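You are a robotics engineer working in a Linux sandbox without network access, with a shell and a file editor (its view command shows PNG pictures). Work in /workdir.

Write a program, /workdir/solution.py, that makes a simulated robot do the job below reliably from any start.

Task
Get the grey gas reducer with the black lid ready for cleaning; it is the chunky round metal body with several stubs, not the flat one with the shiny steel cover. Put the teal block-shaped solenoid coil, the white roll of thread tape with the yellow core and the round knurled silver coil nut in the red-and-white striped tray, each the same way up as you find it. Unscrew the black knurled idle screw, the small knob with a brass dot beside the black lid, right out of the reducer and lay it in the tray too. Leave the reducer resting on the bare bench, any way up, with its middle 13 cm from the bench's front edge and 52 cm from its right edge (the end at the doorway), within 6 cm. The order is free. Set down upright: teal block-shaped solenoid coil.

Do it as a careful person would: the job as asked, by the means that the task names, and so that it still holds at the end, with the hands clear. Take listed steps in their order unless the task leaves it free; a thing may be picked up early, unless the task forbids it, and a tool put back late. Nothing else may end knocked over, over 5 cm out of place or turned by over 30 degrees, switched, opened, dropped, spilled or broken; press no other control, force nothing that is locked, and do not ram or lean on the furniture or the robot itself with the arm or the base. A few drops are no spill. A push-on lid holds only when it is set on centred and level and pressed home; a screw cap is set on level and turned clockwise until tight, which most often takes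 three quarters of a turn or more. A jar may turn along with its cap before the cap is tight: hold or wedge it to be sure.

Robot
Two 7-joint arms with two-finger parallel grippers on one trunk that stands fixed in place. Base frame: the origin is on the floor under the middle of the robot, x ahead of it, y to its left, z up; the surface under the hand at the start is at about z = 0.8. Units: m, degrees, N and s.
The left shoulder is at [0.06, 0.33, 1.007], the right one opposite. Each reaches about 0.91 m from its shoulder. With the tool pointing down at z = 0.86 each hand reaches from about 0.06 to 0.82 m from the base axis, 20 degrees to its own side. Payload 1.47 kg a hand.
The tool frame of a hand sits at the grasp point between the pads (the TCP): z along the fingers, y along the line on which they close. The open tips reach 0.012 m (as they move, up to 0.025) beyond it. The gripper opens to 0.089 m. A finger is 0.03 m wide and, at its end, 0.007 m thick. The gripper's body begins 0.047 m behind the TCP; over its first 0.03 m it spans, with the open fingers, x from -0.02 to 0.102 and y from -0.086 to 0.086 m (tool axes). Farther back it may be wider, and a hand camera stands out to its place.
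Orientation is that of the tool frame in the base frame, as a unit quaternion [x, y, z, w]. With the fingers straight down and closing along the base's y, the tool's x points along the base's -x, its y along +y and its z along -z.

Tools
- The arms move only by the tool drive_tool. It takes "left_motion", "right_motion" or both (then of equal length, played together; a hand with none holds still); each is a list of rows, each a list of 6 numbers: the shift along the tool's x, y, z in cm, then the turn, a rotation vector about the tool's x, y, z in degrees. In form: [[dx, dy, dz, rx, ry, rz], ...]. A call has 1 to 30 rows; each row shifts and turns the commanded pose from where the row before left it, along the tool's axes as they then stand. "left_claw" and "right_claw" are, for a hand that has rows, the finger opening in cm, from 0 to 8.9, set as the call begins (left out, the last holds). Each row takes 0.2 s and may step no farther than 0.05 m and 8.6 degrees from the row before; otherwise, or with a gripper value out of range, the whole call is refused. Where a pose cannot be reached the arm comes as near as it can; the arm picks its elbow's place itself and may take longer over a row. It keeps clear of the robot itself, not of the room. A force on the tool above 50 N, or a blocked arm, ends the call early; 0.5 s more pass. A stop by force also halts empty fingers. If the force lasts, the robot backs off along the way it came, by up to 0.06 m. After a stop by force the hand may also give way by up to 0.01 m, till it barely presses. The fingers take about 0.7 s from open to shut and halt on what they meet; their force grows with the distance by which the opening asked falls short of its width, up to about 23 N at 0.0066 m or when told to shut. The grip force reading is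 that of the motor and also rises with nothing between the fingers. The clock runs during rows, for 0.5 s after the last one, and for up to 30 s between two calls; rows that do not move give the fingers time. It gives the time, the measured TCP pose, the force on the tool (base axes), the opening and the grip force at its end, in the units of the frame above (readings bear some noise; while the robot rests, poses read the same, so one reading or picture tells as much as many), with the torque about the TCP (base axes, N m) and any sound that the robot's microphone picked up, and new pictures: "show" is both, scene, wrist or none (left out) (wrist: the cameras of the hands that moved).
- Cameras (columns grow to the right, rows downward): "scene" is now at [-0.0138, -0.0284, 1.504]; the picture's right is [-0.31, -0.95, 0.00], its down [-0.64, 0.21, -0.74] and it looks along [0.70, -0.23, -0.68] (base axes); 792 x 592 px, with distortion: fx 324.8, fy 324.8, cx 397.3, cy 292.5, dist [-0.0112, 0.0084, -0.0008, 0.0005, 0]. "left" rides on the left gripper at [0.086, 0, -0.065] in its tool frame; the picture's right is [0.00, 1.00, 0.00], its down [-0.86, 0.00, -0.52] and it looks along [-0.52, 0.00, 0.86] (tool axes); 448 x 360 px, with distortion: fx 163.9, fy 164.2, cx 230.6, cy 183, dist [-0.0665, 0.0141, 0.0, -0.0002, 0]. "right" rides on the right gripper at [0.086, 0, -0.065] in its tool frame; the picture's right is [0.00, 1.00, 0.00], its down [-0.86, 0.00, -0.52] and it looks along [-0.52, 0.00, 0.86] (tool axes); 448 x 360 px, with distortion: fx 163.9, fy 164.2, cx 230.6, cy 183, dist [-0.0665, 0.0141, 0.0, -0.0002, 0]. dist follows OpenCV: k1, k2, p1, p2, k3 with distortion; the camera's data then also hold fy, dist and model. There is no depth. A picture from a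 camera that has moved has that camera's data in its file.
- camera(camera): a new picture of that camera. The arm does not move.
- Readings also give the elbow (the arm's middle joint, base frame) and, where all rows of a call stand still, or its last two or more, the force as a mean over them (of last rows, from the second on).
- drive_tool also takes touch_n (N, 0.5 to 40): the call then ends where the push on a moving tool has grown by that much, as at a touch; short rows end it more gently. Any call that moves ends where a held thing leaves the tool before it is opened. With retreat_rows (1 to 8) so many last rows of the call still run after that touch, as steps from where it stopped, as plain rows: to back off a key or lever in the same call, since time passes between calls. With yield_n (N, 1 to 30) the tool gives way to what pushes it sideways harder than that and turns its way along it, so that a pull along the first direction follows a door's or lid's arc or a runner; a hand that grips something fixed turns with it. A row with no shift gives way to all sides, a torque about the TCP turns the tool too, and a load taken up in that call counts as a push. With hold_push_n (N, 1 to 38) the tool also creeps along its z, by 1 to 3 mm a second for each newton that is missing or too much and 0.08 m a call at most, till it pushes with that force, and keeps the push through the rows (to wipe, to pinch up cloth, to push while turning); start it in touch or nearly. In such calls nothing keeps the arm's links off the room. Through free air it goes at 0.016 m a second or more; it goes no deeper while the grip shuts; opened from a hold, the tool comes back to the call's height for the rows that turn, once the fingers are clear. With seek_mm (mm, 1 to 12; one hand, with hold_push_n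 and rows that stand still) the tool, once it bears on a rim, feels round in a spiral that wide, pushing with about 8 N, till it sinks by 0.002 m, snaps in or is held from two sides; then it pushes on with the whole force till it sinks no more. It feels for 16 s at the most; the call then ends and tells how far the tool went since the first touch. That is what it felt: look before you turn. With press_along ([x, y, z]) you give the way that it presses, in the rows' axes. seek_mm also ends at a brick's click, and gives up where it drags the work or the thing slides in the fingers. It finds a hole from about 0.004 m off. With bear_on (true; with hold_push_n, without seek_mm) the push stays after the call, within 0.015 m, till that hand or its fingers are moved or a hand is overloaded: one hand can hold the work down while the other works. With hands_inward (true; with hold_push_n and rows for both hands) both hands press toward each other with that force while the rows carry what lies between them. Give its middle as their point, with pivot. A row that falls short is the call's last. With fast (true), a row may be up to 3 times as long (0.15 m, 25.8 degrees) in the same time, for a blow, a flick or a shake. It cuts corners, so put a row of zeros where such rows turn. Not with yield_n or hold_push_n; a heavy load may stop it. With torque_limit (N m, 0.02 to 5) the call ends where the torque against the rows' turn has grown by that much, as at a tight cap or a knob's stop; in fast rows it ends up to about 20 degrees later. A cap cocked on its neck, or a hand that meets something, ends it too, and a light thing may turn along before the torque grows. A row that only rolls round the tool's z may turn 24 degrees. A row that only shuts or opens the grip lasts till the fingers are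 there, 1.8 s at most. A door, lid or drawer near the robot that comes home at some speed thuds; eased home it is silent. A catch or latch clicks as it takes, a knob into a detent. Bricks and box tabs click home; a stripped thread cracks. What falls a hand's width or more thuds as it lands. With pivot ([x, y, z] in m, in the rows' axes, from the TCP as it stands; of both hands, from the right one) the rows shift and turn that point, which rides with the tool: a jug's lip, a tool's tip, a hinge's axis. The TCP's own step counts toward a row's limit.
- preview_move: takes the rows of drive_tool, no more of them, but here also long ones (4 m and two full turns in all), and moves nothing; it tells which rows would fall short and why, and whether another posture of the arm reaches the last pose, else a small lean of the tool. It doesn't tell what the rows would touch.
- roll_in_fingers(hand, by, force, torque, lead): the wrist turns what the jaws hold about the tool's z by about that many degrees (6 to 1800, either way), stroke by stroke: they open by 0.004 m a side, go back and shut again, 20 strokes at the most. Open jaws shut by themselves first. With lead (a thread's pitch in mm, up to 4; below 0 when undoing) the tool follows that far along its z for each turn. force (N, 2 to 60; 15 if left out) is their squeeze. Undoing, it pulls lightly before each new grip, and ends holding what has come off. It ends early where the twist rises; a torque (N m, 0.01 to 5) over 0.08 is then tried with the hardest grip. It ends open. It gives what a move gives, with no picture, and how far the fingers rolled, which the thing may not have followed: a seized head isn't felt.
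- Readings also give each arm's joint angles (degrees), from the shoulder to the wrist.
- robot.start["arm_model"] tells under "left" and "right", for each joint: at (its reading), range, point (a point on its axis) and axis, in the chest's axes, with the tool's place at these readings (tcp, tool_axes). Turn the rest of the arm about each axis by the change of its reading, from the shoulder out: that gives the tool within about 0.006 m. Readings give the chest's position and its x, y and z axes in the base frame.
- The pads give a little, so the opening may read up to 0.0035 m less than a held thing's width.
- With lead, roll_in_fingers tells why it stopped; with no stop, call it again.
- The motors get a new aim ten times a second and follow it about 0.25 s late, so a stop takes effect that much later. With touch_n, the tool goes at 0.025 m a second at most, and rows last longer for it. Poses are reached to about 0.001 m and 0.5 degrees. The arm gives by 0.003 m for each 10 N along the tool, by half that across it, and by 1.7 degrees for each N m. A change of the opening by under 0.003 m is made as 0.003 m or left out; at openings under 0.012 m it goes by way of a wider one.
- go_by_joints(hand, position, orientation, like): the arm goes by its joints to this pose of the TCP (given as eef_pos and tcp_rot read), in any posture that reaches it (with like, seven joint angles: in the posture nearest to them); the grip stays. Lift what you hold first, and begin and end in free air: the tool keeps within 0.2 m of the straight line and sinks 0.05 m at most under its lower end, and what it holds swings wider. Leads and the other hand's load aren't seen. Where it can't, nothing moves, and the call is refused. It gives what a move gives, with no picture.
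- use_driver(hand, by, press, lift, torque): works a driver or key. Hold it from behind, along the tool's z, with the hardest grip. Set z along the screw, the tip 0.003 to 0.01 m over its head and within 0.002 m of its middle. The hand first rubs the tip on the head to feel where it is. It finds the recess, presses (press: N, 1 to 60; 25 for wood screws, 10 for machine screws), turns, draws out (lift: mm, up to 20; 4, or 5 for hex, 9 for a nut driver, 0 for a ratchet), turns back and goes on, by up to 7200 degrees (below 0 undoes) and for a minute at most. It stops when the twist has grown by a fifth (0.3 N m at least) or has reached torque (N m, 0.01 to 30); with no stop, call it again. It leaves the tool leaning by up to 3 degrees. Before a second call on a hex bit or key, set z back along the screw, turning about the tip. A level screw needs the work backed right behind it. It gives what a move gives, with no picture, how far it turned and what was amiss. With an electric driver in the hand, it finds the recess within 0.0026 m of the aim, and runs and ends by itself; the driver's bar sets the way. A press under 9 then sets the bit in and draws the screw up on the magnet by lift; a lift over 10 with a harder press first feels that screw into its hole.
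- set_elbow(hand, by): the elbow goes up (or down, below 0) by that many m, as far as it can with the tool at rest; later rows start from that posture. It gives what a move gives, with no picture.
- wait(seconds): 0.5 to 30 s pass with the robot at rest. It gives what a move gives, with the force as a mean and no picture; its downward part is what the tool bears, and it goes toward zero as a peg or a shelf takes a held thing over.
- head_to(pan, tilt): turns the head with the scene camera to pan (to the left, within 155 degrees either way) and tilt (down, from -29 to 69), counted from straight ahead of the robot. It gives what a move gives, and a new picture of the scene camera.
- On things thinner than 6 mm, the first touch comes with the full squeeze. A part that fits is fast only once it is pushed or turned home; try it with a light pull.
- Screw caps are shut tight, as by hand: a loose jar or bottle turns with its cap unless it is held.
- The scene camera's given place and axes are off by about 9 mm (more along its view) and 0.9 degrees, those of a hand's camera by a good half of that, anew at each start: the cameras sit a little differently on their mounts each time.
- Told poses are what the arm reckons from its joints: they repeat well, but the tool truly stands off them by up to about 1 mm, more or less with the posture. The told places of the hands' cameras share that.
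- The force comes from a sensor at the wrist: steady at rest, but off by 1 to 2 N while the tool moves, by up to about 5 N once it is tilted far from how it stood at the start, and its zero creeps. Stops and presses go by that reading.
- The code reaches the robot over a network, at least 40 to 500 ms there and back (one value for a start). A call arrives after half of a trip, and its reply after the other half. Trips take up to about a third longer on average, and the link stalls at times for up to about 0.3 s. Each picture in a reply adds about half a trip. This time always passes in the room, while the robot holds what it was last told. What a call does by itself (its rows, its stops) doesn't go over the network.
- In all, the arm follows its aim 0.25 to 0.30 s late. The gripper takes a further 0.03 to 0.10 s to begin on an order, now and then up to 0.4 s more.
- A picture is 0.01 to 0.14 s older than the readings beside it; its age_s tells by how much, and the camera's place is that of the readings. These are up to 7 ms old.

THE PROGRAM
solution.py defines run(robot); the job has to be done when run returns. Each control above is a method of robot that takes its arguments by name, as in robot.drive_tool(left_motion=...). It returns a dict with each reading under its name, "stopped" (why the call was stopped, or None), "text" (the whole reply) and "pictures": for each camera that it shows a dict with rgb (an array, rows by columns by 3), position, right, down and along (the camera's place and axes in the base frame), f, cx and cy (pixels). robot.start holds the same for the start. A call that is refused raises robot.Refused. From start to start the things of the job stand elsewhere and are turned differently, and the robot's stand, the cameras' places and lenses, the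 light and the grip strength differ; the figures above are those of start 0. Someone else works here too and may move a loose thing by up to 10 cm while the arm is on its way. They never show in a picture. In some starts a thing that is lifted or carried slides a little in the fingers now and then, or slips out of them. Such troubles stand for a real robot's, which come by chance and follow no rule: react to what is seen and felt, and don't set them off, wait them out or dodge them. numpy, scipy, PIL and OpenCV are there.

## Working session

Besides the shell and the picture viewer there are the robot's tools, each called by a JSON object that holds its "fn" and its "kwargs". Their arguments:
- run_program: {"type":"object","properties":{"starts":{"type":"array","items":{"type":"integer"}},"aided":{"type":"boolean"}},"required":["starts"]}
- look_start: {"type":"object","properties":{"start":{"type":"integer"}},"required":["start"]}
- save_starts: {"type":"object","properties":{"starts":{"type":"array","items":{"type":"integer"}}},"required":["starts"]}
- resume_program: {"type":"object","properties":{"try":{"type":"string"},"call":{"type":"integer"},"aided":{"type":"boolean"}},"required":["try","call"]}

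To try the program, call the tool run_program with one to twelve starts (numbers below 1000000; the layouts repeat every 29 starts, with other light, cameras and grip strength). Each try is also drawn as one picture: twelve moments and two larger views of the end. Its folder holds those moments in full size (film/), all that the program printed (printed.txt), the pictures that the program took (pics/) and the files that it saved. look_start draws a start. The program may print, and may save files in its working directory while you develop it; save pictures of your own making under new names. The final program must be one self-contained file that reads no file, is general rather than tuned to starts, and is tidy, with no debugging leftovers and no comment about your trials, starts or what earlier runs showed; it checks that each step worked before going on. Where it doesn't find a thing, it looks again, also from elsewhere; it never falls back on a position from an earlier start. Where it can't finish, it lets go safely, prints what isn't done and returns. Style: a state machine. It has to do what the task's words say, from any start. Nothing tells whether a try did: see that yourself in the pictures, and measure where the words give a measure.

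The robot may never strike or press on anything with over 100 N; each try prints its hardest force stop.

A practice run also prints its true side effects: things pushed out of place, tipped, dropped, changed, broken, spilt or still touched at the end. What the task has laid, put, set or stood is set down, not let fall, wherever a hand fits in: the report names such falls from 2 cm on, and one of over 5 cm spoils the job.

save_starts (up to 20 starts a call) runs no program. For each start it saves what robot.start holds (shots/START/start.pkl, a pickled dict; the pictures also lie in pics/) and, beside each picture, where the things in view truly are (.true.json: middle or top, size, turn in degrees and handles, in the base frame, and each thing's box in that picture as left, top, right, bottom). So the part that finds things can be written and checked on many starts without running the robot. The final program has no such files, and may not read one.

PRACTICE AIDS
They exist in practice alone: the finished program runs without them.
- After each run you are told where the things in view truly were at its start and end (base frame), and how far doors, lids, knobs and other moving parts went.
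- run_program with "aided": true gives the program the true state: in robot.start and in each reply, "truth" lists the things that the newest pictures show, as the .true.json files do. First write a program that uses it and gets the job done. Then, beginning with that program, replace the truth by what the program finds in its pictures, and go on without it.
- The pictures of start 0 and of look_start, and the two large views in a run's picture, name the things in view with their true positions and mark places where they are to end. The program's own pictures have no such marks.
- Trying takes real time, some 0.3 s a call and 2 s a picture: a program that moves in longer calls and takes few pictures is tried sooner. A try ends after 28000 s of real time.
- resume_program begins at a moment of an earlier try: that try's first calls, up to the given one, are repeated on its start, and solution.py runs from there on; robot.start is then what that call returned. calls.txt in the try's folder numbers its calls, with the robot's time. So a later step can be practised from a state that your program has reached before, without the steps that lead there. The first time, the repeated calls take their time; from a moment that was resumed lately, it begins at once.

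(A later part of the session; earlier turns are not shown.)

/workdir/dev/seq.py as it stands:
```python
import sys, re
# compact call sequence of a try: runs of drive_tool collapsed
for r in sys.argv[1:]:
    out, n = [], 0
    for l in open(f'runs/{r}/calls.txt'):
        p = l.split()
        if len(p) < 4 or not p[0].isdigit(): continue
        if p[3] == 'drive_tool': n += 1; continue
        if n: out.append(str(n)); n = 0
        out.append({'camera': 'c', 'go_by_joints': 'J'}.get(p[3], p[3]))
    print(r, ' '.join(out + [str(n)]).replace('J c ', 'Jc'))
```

{"fn": "run_program", "kwargs": {"starts": [163,164,165,166,167,168,169,170,171,172,173,174]}}

```text
start 163: the program ran to its end; ended at 733 s after 360 calls; force stops 0; side effects: none; picture: runs/079_start163/film.png
truly, at the start (base frame, m): teal solenoid coil middle [0.545, -0.052, 0.825], turned -125.0 degrees; striped card tray top [0.36, -0.12, 0.802], turned -90.0 degrees; thread tape spool middle [0.529, 0.044, 0.813], turned -4.0 degrees; knurled coil nut middle [0.605, -0.11, 0.811], turned -90.0 degrees; black-lidded gas reducer middle [0.683, 0.032, 0.857], turned 168.0 degrees; bench front strip top [0.36, 0.23, 0.8], turned -90.0 degrees; striped card tray middle [0.36, -0.12, 0.81], turned -90.0 degrees; black knurled idle screw middle [0.607, 0.019, 0.912], turned 168.0 degrees; hex key middle [0.525, -0.181, 0.807], turned -88.0 degrees; green screwdriver middle [0.562, -0.266, 0.817], turned -107.0 degrees
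truly, at the end (base frame, m): teal solenoid coil middle [0.362, -0.167, 0.824], turned -180.0 degrees; striped card tray top [0.36, -0.12, 0.802], turned -90.0 degrees; thread tape spool middle [0.362, -0.12, 0.812], turned -9.0 degrees; knurled coil nut middle [0.347, -0.062, 0.81], turned -90.0 degrees; black-lidded gas reducer middle [0.36, 0.119, 0.852], turned -177.0 degrees; bench front strip top [0.36, 0.23, 0.8], turned -90.0 degrees; cotton waste wad middle [0.572, 0.708, 0.82]; floral cloth middle [0.668, 0.378, 0.804], its own corners [[0.484, 0.584, 0.801], [0.499, 0.17, 0.801], [0.843, 0.17, 0.801], [0.827, 0.594, 0.801]], 84% lying open; probe rod middle [0.734, 0.725, 0.806], slid to -0.0 (shut -0.085, open 0.0)
truly, parts that move: probe rod slides from -85 (shut) to 0 (open) mm: -0 at the start, -0 to -0 on the way, -0 at the end; pliers jaw turns from 0 (shut) to 32 (open) degrees: 0 at the start, 0 to 0 on the way, 0 at the end

start 164: the program ran to its end; ended at 693 s after 362 calls; force stops 0; side effects: none; picture: runs/079_start164/film.png
truly, at the start (base frame, m): teal solenoid coil middle [0.595, -0.052, 0.825], turned -125.0 degrees; striped card tray top [0.41, -0.12, 0.802], turned -90.0 degrees; thread tape spool middle [0.569, 0.07, 0.813], turned -73.0 degrees; knurled coil nut middle [0.655, -0.11, 0.811], turned -90.0 degrees; black-lidded gas reducer middle [0.733, 0.032, 0.857], turned 168.0 degrees; bench front strip top [0.41, 0.23, 0.8], turned -90.0 degrees; striped card tray middle [0.41, -0.12, 0.81], turned -90.0 degrees; hex key middle [0.575, -0.181, 0.807], turned -88.0 degrees; black knurled idle screw middle [0.657, 0.019, 0.912], turned 168.0 degrees; green screwdriver middle [0.612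, -0.266, 0.817], turned -107.0 degrees
truly, at the end (base frame, m): teal solenoid coil middle [0.413, -0.166, 0.824], turned -180.0 degrees; striped card tray top [0.41, -0.12, 0.802], turned -90.0 degrees; thread tape spool middle [0.411, -0.121, 0.812], turned -44.0 degrees; knurled coil nut middle [0.399, -0.058, 0.81], turned -144.0 degrees; black-lidded gas reducer middle [0.412, 0.119, 0.852], turned -178.0 degrees; bench front strip top [0.41, 0.23, 0.8], turned -90.0 degrees; cotton waste wad middle [0.622, 0.708, 0.82]
truly, parts that move: pliers jaw turns from 0 (shut) to 32 (open) degrees: 0 at the start, 0 to 0 on the way, 0 at the end

start 165: the program ran to its end; ended at 736 s after 374 calls; force stops 0; side effects: none; picture: runs/079_start165/film.png
truly, at the start (base frame, m): teal solenoid coil middle [0.595, -0.002, 0.825], turned -125.0 degrees; striped card tray top [0.41, -0.07, 0.802], turned -90.0 degrees; thread tape spool middle [0.579, 0.087, 0.813], turned 108.0 degrees; knurled coil nut middle [0.655, -0.06, 0.811], turned -90.0 degrees; black-lidded gas reducer middle [0.733, 0.082, 0.857], turned 168.0 degrees; bench front strip top [0.41, 0.28, 0.8], turned -90.0 degrees; striped card tray middle [0.41, -0.07, 0.81], turned -90.0 degrees; hex key middle [0.575, -0.131, 0.807], turned -88.0 degrees; black knurled idle screw middle [0.657, 0.069, 0.912], turned 168.0 degrees; green screwdriver middle [0.612, -0.216, 0.817], turned -107.0 degrees; 19 mm spanner middle [0.705, -0.188, 0.809], turned -87.0 degrees
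truly, at the end (base frame, m): teal solenoid coil middle [0.412, -0.131, 0.824], turned 0.0 degrees; striped card tray top [0.41, -0.07, 0.802], turned -90.0 degrees; thread tape spool middle [0.414, -0.067, 0.812], turned 163.0 degrees; knurled coil nut middle [0.392, -0.021, 0.81], turned 0.0 degrees; black-lidded gas reducer middle [0.409, 0.171, 0.852], turned -176.0 degrees; bench front strip top [0.41, 0.28, 0.8], turned -90.0 degrees; cotton waste wad middle [0.622, 0.758, 0.82]; floral cloth middle [0.718, 0.428, 0.804], its own corners [[0.534, 0.634, 0.801], [0.549, 0.22, 0.801], [0.893, 0.22, 0.801], [0.877, 0.644, 0.801]], 84% lying open
truly, parts that move: pliers jaw turns from 0 (shut) to 32 (open) degrees: 0 at the start, 0 to 0 on the way, 0 at the end

start 166: the program ran to its end; ended at 672 s after 342 calls; force stops 0; side effects: none; picture: runs/079_start166/film.png
truly, at the start (base frame, m): teal solenoid coil middle [0.545, -0.052, 0.825], turned -125.0 degrees; striped card tray top [0.36, -0.12, 0.802], turned -90.0 degrees; thread tape spool middle [0.521, 0.037, 0.813], turned 155.0 degrees; knurled coil nut middle [0.605, -0.11, 0.811], turned -90.0 degrees; black-lidded gas reducer middle [0.683, 0.032, 0.857], turned 168.0 degrees; bench front strip top [0.36, 0.23, 0.8], turned -90.0 degrees; black knurled idle screw middle [0.607, 0.019, 0.912], turned 168.0 degrees; striped card tray middle [0.36, -0.12, 0.81], turned -90.0 degrees; hex key middle [0.525, -0.181, 0.807], turned -88.0 degrees; green screwdriver middle [0.562, -0.266, 0.817], turned -107.0 degrees
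truly, at the end (base frame, m): teal solenoid coil middle [0.363, -0.166, 0.824], turned 180.0 degrees; striped card tray top [0.36, -0.12, 0.802], turned -90.0 degrees; thread tape spool middle [0.364, -0.119, 0.812], turned 170.0 degrees; knurled coil nut middle [0.349, -0.065, 0.81], turned -92.0 degrees; black-lidded gas reducer middle [0.363, 0.118, 0.852], turned -179.0 degrees; bench front strip top [0.36, 0.23, 0.8], turned -90.0 degrees; cotton waste wad middle [0.572, 0.708, 0.82]; floral cloth middle [0.668, 0.378, 0.804], its own corners [[0.484, 0.584, 0.801], [0.499, 0.17, 0.801], [0.843, 0.17, 0.801], [0.827, 0.594, 0.801]], 84% lying open; probe rod middle [0.734, 0.725, 0.806], slid to -0.0 (shut -0.085, open 0.0)
truly, parts that move: probe rod slides from -85 (shut) to 0 (open) mm: -0 at the start, -0 to -0 on the way, -0 at the end; pliers jaw turns from 0 (shut) to 32 (open) degrees: 0 at the start, 0 to 0 on the way, 0 at the end

start 167: the program ran to its end; ended at 696 s after 355 calls; force stops 0; side effects: none; picture: runs/079_start167/film.png
truly, at the start (base frame, m): teal solenoid coil middle [0.595, -0.102, 0.825], turned -125.0 degrees; striped card tray top [0.41, -0.17, 0.802], turned -90.0 degrees; thread tape spool middle [0.575, -0.031, 0.813], turned 177.0 degrees; knurled coil nut middle [0.655, -0.16, 0.811], turned -90.0 degrees; black-lidded gas reducer middle [0.733, -0.017, 0.857], turned 168.0 degrees; bench front strip top [0.41, 0.18, 0.8], turned -90.0 degrees; black knurled idle screw middle [0.657, -0.03, 0.912], turned 168.0 degrees; striped card tray middle [0.41, -0.17, 0.81], turned -90.0 degrees; hex key middle [0.575, -0.231, 0.807], turned -88.0 degrees
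truly, at the end (base frame, m): teal solenoid coil middle [0.413, -0.214, 0.824], turned -180.0 degrees; striped card tray top [0.41, -0.17, 0.802], turned -90.0 degrees; thread tape spool middle [0.413, -0.167, 0.812], turned -167.0 degrees; knurled coil nut middle [0.4, -0.112, 0.81], turned -90.0 degrees; black-lidded gas reducer middle [0.411, 0.074, 0.852], turned -176.0 degrees; bench front strip top [0.41, 0.18, 0.8], turned -90.0 degrees; cotton waste wad middle [0.622, 0.658, 0.82]
truly, parts that move: pliers jaw turns from 0 (shut) to 32 (open) degrees: 0 at the start, 0 to 0 on the way, 0 at the end

start 168: the program ran to its end; ended at 758 s after 344 calls; force stops 0; side effects: none; picture: runs/079_start168/film.png
truly, at the start (base frame, m): teal solenoid coil middle [0.595, -0.002, 0.825], turned -125.0 degrees; striped card tray top [0.41, -0.07, 0.802], turned -90.0 degrees; thread tape spool middle [0.568, 0.103, 0.813], turned 108.0 degrees; knurled coil nut middle [0.655, -0.06, 0.811], turned -90.0 degrees; black-lidded gas reducer middle [0.733, 0.082, 0.857], turned 168.0 degrees; bench front strip top [0.41, 0.28, 0.8], turned -90.0 degrees; black knurled idle screw middle [0.657, 0.069, 0.912], turned 168.0 degrees; striped card tray middle [0.41, -0.07, 0.81], turned -90.0 degrees; hex key middle [0.575, -0.131, 0.807], turned -88.0 degrees
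truly, at the end (base frame, m): teal solenoid coil middle [0.413, -0.114, 0.824], turned -180.0 degrees; striped card tray top [0.41, -0.07, 0.802], turned -90.0 degrees; thread tape spool middle [0.412, -0.068, 0.812], turned 107.0 degrees; knurled coil nut middle [0.399, -0.014, 0.81], turned -89.0 degrees; black-lidded gas reducer middle [0.41, 0.17, 0.852], turned -177.0 degrees; bench front strip top [0.41, 0.28, 0.8], turned -90.0 degrees; cotton waste wad middle [0.622, 0.758, 0.82]; floral cloth middle [0.718, 0.428, 0.804], its own corners [[0.534, 0.634, 0.801], [0.549, 0.22, 0.801], [0.893, 0.22, 0.801], [0.877, 0.644, 0.801]], 84% lying open
truly, parts that move: pliers jaw turns from 0 (shut) to 32 (open) degrees: 0 at the start, 0 to 0 on the way, 0 at the end

start 169: the program ran to its end; ended at 643 s after 341 calls; force stops 0; side effects: none; picture: runs/079_start169/film.png
truly, at the start (base frame, m): teal solenoid coil middle [0.595, -0.052, 0.825], turned -125.0 degrees; striped card tray top [0.41, -0.12, 0.802], turned -90.0 degrees; thread tape spool middle [0.579, 0.042, 0.813], turned -177.0 degrees; knurled coil nut middle [0.655, -0.11, 0.811], turned -90.0 degrees; black-lidded gas reducer middle [0.733, 0.032, 0.857], turned 168.0 degrees; bench front strip top [0.41, 0.23, 0.8], turned -90.0 degrees; striped card tray middle [0.41, -0.12, 0.81], turned -90.0 degrees; hex key middle [0.575, -0.181, 0.807], turned -88.0 degrees; black knurled idle screw middle [0.657, 0.019, 0.912], turned 168.0 degrees; green screwdriver middle [0.612, -0.266, 0.817], turned -107.0 degrees
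truly, at the end (base frame, m): teal solenoid coil middle [0.413, -0.165, 0.824], turned -180.0 degrees; striped card tray top [0.41, -0.12, 0.802], turned -90.0 degrees; thread tape spool middle [0.412, -0.118, 0.812], turned -163.0 degrees; knurled coil nut middle [0.398, -0.063, 0.81], turned -90.0 degrees; black-lidded gas reducer middle [0.41, 0.122, 0.852], turned -177.0 degrees; bench front strip top [0.41, 0.23, 0.8], turned -90.0 degrees; cotton waste wad middle [0.622, 0.708, 0.82]
truly, parts that move: pliers jaw turns from 0 (shut) to 32 (open) degrees: 0 at the start, 0 to 0 on the way, 0 at the end

start 170: the program ran to its end; ended at 732 s after 343 calls; force stops 0; side effects: none; picture: runs/079_start170/film.png
truly, at the start (base frame, m): teal solenoid coil middle [0.595, -0.002, 0.825], turned -125.0 degrees; striped card tray top [0.41, -0.07, 0.802], turned -90.0 degrees; thread tape spool middle [0.571, 0.171, 0.813], turned 116.0 degrees; knurled coil nut middle [0.655, -0.06, 0.811], turned -90.0 degrees; black-lidded gas reducer middle [0.733, 0.082, 0.857], turned 168.0 degrees; bench front strip top [0.41, 0.28, 0.8], turned -90.0 degrees; striped card tray middle [0.41, -0.07, 0.81], turned -90.0 degrees; black knurled idle screw middle [0.657, 0.069, 0.912], turned 168.0 degrees; hex key middle [0.575, -0.131, 0.807], turned -88.0 degrees
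truly, at the end (base frame, m): teal solenoid coil middle [0.411, -0.12, 0.824], turned -180.0 degrees; striped card tray top [0.41, -0.07, 0.802], turned -90.0 degrees; thread tape spool middle [0.411, -0.068, 0.812], turned 86.0 degrees; knurled coil nut middle [0.397, -0.011, 0.81], turned -89.0 degrees; black-lidded gas reducer middle [0.41, 0.172, 0.852], turned -177.0 degrees; bench front strip top [0.41, 0.28, 0.8], turned -90.0 degrees; cotton waste wad middle [0.622, 0.758, 0.82]; floral cloth middle [0.718, 0.428, 0.804], its own corners [[0.534, 0.634, 0.801], [0.549, 0.22, 0.801], [0.893, 0.22, 0.801], [0.877, 0.644, 0.801]], 84% lying open
truly, parts that move: pliers jaw turns from 0 (shut) to 32 (open) degrees: 0 at the start, 0 to 0 on the way, 0 at the end

start 171: the program ran to its end; ended at 617 s after 339 calls; force stops 0; side effects: none; picture: runs/079_start171/film.png
truly, at the start (base frame, m): teal solenoid coil middle [0.645, -0.002, 0.825], turned -125.0 degrees; striped card tray top [0.46, -0.07, 0.802], turned -90.0 degrees; thread tape spool middle [0.626, 0.142, 0.813], turned 171.0 degrees; knurled coil nut middle [0.705, -0.06, 0.811], turned -90.0 degrees; black-lidded gas reducer middle [0.783, 0.082, 0.857], turned 168.0 degrees; bench front strip top [0.46, 0.28, 0.8], turned -90.0 degrees; striped card tray middle [0.46, -0.07, 0.81], turned -90.0 degrees; hex key middle [0.625, -0.131, 0.807], turned -88.0 degrees; black knurled idle screw middle [0.707, 0.069, 0.912], turned 168.0 degrees; green screwdriver middle [0.662, -0.216, 0.817], turned -107.0 degrees
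truly, at the end (base frame, m): teal solenoid coil middle [0.461, -0.12, 0.824], turned 180.0 degrees; striped card tray top [0.46, -0.07, 0.802], turned -90.0 degrees; thread tape spool middle [0.46, -0.07, 0.812], turned -52.0 degrees; knurled coil nut middle [0.447, -0.014, 0.81], turned -90.0 degrees; black-lidded gas reducer middle [0.461, 0.17, 0.852], turned -177.0 degrees; bench front strip top [0.46, 0.28, 0.8], turned -90.0 degrees; cotton waste wad middle [0.672, 0.758, 0.82]
truly, parts that move: pliers jaw turns from 0 (shut) to 32 (open) degrees: 0 at the start, 0 to 0 on the way, 0 at the end

start 172: the program ran to its end; ended at 673 s after 342 calls; force stops 0; side effects: none; picture: runs/079_start172/film.png
truly, at the start (base frame, m): teal solenoid coil middle [0.595, -0.052, 0.825], turned -125.0 degrees; striped card tray top [0.41, -0.12, 0.802], turned -90.0 degrees; thread tape spool middle [0.569, 0.125, 0.813], turned 106.0 degrees; knurled coil nut middle [0.655, -0.11, 0.811], turned -90.0 degrees; black-lidded gas reducer middle [0.733, 0.032, 0.857], turned 168.0 degrees; bench front strip top [0.41, 0.23, 0.8], turned -90.0 degrees; striped card tray middle [0.41, -0.12, 0.81], turned -90.0 degrees; hex key middle [0.575, -0.181, 0.807], turned -88.0 degrees; green screwdriver middle [0.612, -0.266, 0.817], turned -107.0 degrees; black knurled idle screw middle [0.657, 0.019, 0.912], turned 168.0 degrees
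truly, at the end (base frame, m): teal solenoid coil middle [0.412, -0.168, 0.824], turned 180.0 degrees; striped card tray top [0.41, -0.12, 0.802], turned -90.0 degrees; thread tape spool middle [0.411, -0.118, 0.812], turned 106.0 degrees; knurled coil nut middle [0.398, -0.062, 0.81], turned -104.0 degrees; black-lidded gas reducer middle [0.411, 0.124, 0.852], turned -178.0 degrees; bench front strip top [0.41, 0.23, 0.8], turned -90.0 degrees; cotton waste wad middle [0.622, 0.708, 0.82]
truly, parts that move: pliers jaw turns from 0 (shut) to 32 (open) degrees: 0 at the start, 0 to 0 on the way, 0 at the end

start 173: the program ran to its end; ended at 674 s after 361 calls; force stops 0; side effects: none; picture: runs/079_start173/film.png
truly, at the start (base frame, m): teal solenoid coil middle [0.595, -0.052, 0.825], turned -125.0 degrees; striped card tray top [0.41, -0.12, 0.802], turned -90.0 degrees; thread tape spool middle [0.582, 0.117, 0.813], turned -180.0 degrees; knurled coil nut middle [0.655, -0.11, 0.811], turned -90.0 degrees; black-lidded gas reducer middle [0.733, 0.032, 0.857], turned 168.0 degrees; bench front strip top [0.41, 0.23, 0.8], turned -90.0 degrees; striped card tray middle [0.41, -0.12, 0.81], turned -90.0 degrees; hex key middle [0.575, -0.181, 0.807], turned -88.0 degrees; black knurled idle screw middle [0.657, 0.019, 0.912], turned 168.0 degrees; green screwdriver middle [0.612, -0.266, 0.817], turned -107.0 degrees
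truly, at the end (base frame, m): teal solenoid coil middle [0.411, -0.165, 0.824], turned -180.0 degrees; striped card tray top [0.41, -0.12, 0.802], turned -90.0 degrees; thread tape spool middle [0.409, -0.119, 0.812], turned 14.0 degrees; knurled coil nut middle [0.397, -0.065, 0.81], turned -91.0 degrees; black-lidded gas reducer middle [0.411, 0.121, 0.852], turned -177.0 degrees; bench front strip top [0.41, 0.23, 0.8], turned -90.0 degrees; cotton waste wad middle [0.622, 0.708, 0.82]
truly, parts that move: pliers jaw turns from 0 (shut) to 32 (open) degrees: 0 at the start, 0 to 0 on the way, 0 at the end

start 174: the program ran to its end; ended at 708 s after 364 calls; force stops 0; side effects: none; picture: runs/079_start174/film.png
truly, at the start (base frame, m): teal solenoid coil middle [0.595, -0.002, 0.825], turned -125.0 degrees; striped card tray top [0.41, -0.07, 0.802], turned -90.0 degrees; thread tape spool middle [0.575, 0.105, 0.813], turned -152.0 degrees; knurled coil nut middle [0.655, -0.06, 0.811], turned -90.0 degrees; black-lidded gas reducer middle [0.733, 0.082, 0.857], turned 168.0 degrees; bench front strip top [0.41, 0.28, 0.8], turned -90.0 degrees; striped card tray middle [0.41, -0.07, 0.81], turned -90.0 degrees; black knurled idle screw middle [0.657, 0.069, 0.912], turned 168.0 degrees; hex key middle [0.575, -0.131, 0.807], turned -88.0 degrees
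truly, at the end (base frame, m): teal solenoid coil middle [0.412, -0.119, 0.824], turned 179.0 degrees; striped card tray top [0.41, -0.07, 0.802], turned -90.0 degrees; thread tape spool middle [0.413, -0.07, 0.812], turned -141.0 degrees; knurled coil nut middle [0.392, -0.012, 0.81], turned -87.0 degrees; black-lidded gas reducer middle [0.412, 0.171, 0.852], turned -178.0 degrees; bench front strip top [0.41, 0.28, 0.8], turned -90.0 degrees; cotton waste wad middle [0.622, 0.758, 0.82]; floral cloth middle [0.718, 0.428, 0.804], its own corners [[0.534, 0.634, 0.801], [0.549, 0.22, 0.801], [0.893, 0.22, 0.801], [0.877, 0.644, 0.801]], 84% lying open
truly, parts that move: pliers jaw turns from 0 (shut) to 32 (open) degrees: 0 at the start, 0 to 0 on the way, 0 at the end
```

```bash
cd /workdir && cat dev/allm.py; python3 dev/allm.py 079 163 174; python3 dev/seq.py $(ls runs | grep ^079_)
```

```text
import sys, glob, numpy as np, cv2, os
r=sys.argv[1]; lo=int(sys.argv[2]); hi=int(sys.argv[3]); cols=int(sys.argv[4]) if len(sys.argv)>4 else 6
num=lambda f:int(os.path.basename(f).split('_')[0])
fs=[f for f in sorted(glob.glob(f'runs/{r}/pics/*_right.png')+glob.glob(f'runs/{r}/pics/*_left.png'),key=num) if lo<=num(f)<=hi]
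ims=[]
w=1860//cols; h=int(w*360/448)
for f in fs:
    im=cv2.imread(f); im=np.uint8(255*(im/255.)**0.7)
    im=cv2.resize(im,(w,h),interpolation=cv2.INTER_AREA)
    cv2.putText(im,os.path.basename(f)[:-4],(4,16),cv2.FONT_HERSHEY_SIMPLEX,0.55,(0,255,0),1); ims.append(im)
while len(ims)%cols: ims.append(np.zeros_like(ims[0]))
cv2.imwrite('dev/m.png',np.vstack([np.hstack(ims[i:i+cols]) for i in range(0,len(ims),cols)]))
print(len(fs))
079_start163 J JcJcJcJcJcJcJcJcJcJc2 c 1 c 4 c 3 c 2 c 1 c 4 c 3 c 1 c 1 c 4 c 3 c 2 c 1 c 1 c 2 c 177 c 1 c 1 c 2 c 35 c 3 c 1 c 1 c 1 c 1 c 5 c 1 c 1 c 1 c 1 c 1 c 1 c 17 c 1 c 1 J 2 c 1 c 2 c 1 c 1 c 1 c 1
079_start164 J JcJcJcJcJcJcJcJcJcJc2 c 1 c 4 c 3 c 2 c 1 c 4 c 3 c 1 c 1 c 7 c 1 c 1 c 1 c 1 c 1 c 4 c 3 c 2 c 1 c 1 c 2 c 177 c 1 c 1 c 2 c 35 c 3 c 1 c 1 c 1 c 1 c 17 c 1 c 1 J 2 c 1 c 2 c 1 J 1 c 1 c 1 c 1
079_start165 J JcJcJcJcJcJcJcJcJcJc2 c 1 c 3 c 1 c 1 c 1 c 1 c 1 c 7 c 1 c 1 c 1 c 1 c 1 c 5 c 3 c 1 c 1 c 4 c 3 c 1 c 1 c 1 c 2 c 177 c 1 c 1 c 2 c 35 c 3 c 1 c 1 c 1 c 1 c 18 c 2 c 1 c 4 c 3 c 1 c 1 c 1 c 2 c 1 c 1 c 1 J 1 c 1
079_start166 J JcJcJcJcJcJcJcJcJcJc2 c 1 c 4 c 3 c 2 c 1 c 4 c 3 c 1 c 1 c 4 c 3 c 2 c 1 c 1 c 2 c 177 c 1 c 1 c 2 c 35 c 3 c 1 c 1 c 1 c 1 c 17 c 1 c 1 J 2 c 1 c 2 c 1 c 1 c 1 c 1
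079_start167 J JcJcJcJcJcJcJcJcJcJc2 c 1 c 4 c 3 c 2 c 1 c 4 c 3 c 1 c 1 c 4 c 3 c 2 c 1 c 1 c 2 c 177 c 1 c 1 c 2 c 35 c 3 c 1 c 1 c 1 c 1 c 17 c 1 c 1 J 2 c 1 c 3 J 1 c 1 c 1 c 2 J 1 c 1 c 1 c 1 c 1
079_start168 J JcJcJcJcJcJcJcJcJcJc2 c 1 c 4 c 3 c 2 c 1 c 4 c 3 c 1 c 1 c 4 c 3 c 2 c 1 c 1 c 2 c 177 c 1 c 1 c 2 c 35 c 3 c 1 c 1 c 1 c 1 c 17 c 1 c 1 J 2 c 1 c 2 c 1 J 1 c 1 c 1 c 1
079_start169 J JcJcJcJcJcJcJcJcJcJc2 c 1 c 4 c 3 c 2 c 1 c 4 c 3 c 1 c 1 c 4 c 3 c 2 c 1 c 1 c 2 c 177 c 1 c 1 c 2 c 32 c 3 c 1 c 1 c 1 c 1 c 17 c 1 c 1 J 2 c 1 c 2 c 1 J 1 c 1 c 1 c 1
079_start170 J JcJcJcJcJcJcJcJcJcJc1 c 1 c 4 c 3 c 1 c 1 c 4 c 3 c 1 c 1 c 4 c 3 c 2 c 1 c 1 c 2 c 177 c 1 c 1 c 2 c 36 c 3 c 1 c 1 c 1 c 1 c 17 c 1 c 1 J 2 c 1 c 2 c 1 J 1 c 1 c 1 c 1
079_start171 J JcJcJcJcJcJcJcJcJcJc1 c 1 c 5 c 3 c 2 c 1 c 4 c 3 c 1 c 1 c 4 c 3 c 2 c 1 c 1 c 2 c 177 c 1 c 1 c 2 c 35 c 3 c 1 c 1 c 1 c 1 c 17 c 1 c 1 c 1 c 2 c 1 c 1 c 1 c 1
079_start172 J JcJcJcJcJcJcJcJcJcJc1 c 1 c 4 c 3 c 1 c 1 c 4 c 3 c 1 c 1 c 4 c 3 c 2 c 1 c 1 c 2 c 177 c 1 c 1 c 2 c 35 c 3 c 1 c 1 c 1 c 1 c 17 c 1 c 1 J 2 c 1 c 2 c 1 J 1 c 1 c 1 c 1
079_start173 J JcJcJcJcJcJcJcJcJcJc2 c 1 c 3 c 1 c 1 c 1 c 2 c 1 c 6 c 3 c 2 c 1 c 4 c 3 c 1 c 1 c 4 c 3 c 2 c 1 c 1 c 2 c 177 c 1 c 1 c 2 c 35 c 3 c 1 c 1 c 1 c 1 c 17 c 1 c 1 J 2 c 1 c 2 c 1 J 1 c 1 c 1 c 1
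079_start174 J JcJcJcJcJcJcJcJcJcJc2 c 1 c 4 c 3 c 2 c 1 c 4 c 3 c 1 c 1 c 4 c 3 c 2 c 1 c 1 c 2 c 177 c 1 c 1 c 2 c 40 c 1 c 1 c 1 c 1 c 1 c 4 c 3 c 1 c 1 c 1 c 1 c 17 c 1 c 1 J 2 c 1 c 2 c 1 J 1 c 1 c 1 c 1
Traceback (most recent call last):
  File "/workdir/dev/allm.py", line 12, in <module>
    cv2.imwrite('dev/m.png',np.vstack([np.hstack(ims[i:i+cols]) for i in range(0,len(ims),cols)]))
                            ~~~~~~~~~^^^^^^^^^^^^^^^^^^^^^^^^^^^^^^^^^^^^^^^^^^^^^^^^^^^^^^^^^^^^
    return _nx.concatenate(arrs, 0, dtype=dtype, casting=casting)
           ~~~~~~~~~~~~~~~^^^^^^^^^^^^^^^^^^^^^^^^^^^^^^^^^^^^^^^
ValueError: need at least one array to concatenate
```

View /workdir/dev/m.png

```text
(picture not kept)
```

```bash
cd /workdir && cat > dev/lastm.py <<'EOF'
import sys, glob, numpy as np, cv2, os
num=lambda f:int(os.path.basename(f).split('_')[0])
ims=[]
for d in sorted(glob.glob(f'runs/{sys.argv[1]}_*')):
    f=sorted(glob.glob(d+'/pics/*_right.png'),key=num)[-2]
    im=np.uint8(255*(cv2.imread(f)/255.)**0.75)[70:300,90:370]
    im=cv2.resize(im,None,fx=1.6,fy=1.6,interpolation=cv2.INTER_CUBIC)
    cv2.putText(im,d[-8:],(4,18),cv2.FONT_HERSHEY_SIMPLEX,0.6,(0,255,0),2); ims.append(im)
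while len(ims)%4: ims.append(np.zeros_like(ims[0]))
cv2.imwrite('dev/m.png',np.vstack([np.hstack(ims[i:i+4]) for i in range(0,len(ims),4)]))
EOF
python3 dev/lastm.py 079; wc -c runs/079_*/printed.txt
```

```text
0 runs/079_start163/printed.txt
0 runs/079_start164/printed.txt
0 runs/079_start165/printed.txt
0 runs/079_start166/printed.txt
0 runs/079_start167/printed.txt
0 runs/079_start168/printed.txt
0 runs/079_start169/printed.txt
0 runs/079_start170/printed.txt
0 runs/079_start171/printed.txt
0 runs/079_start172/printed.txt
0 runs/079_start173/printed.txt
0 runs/079_start174/printed.txt
0 total
```

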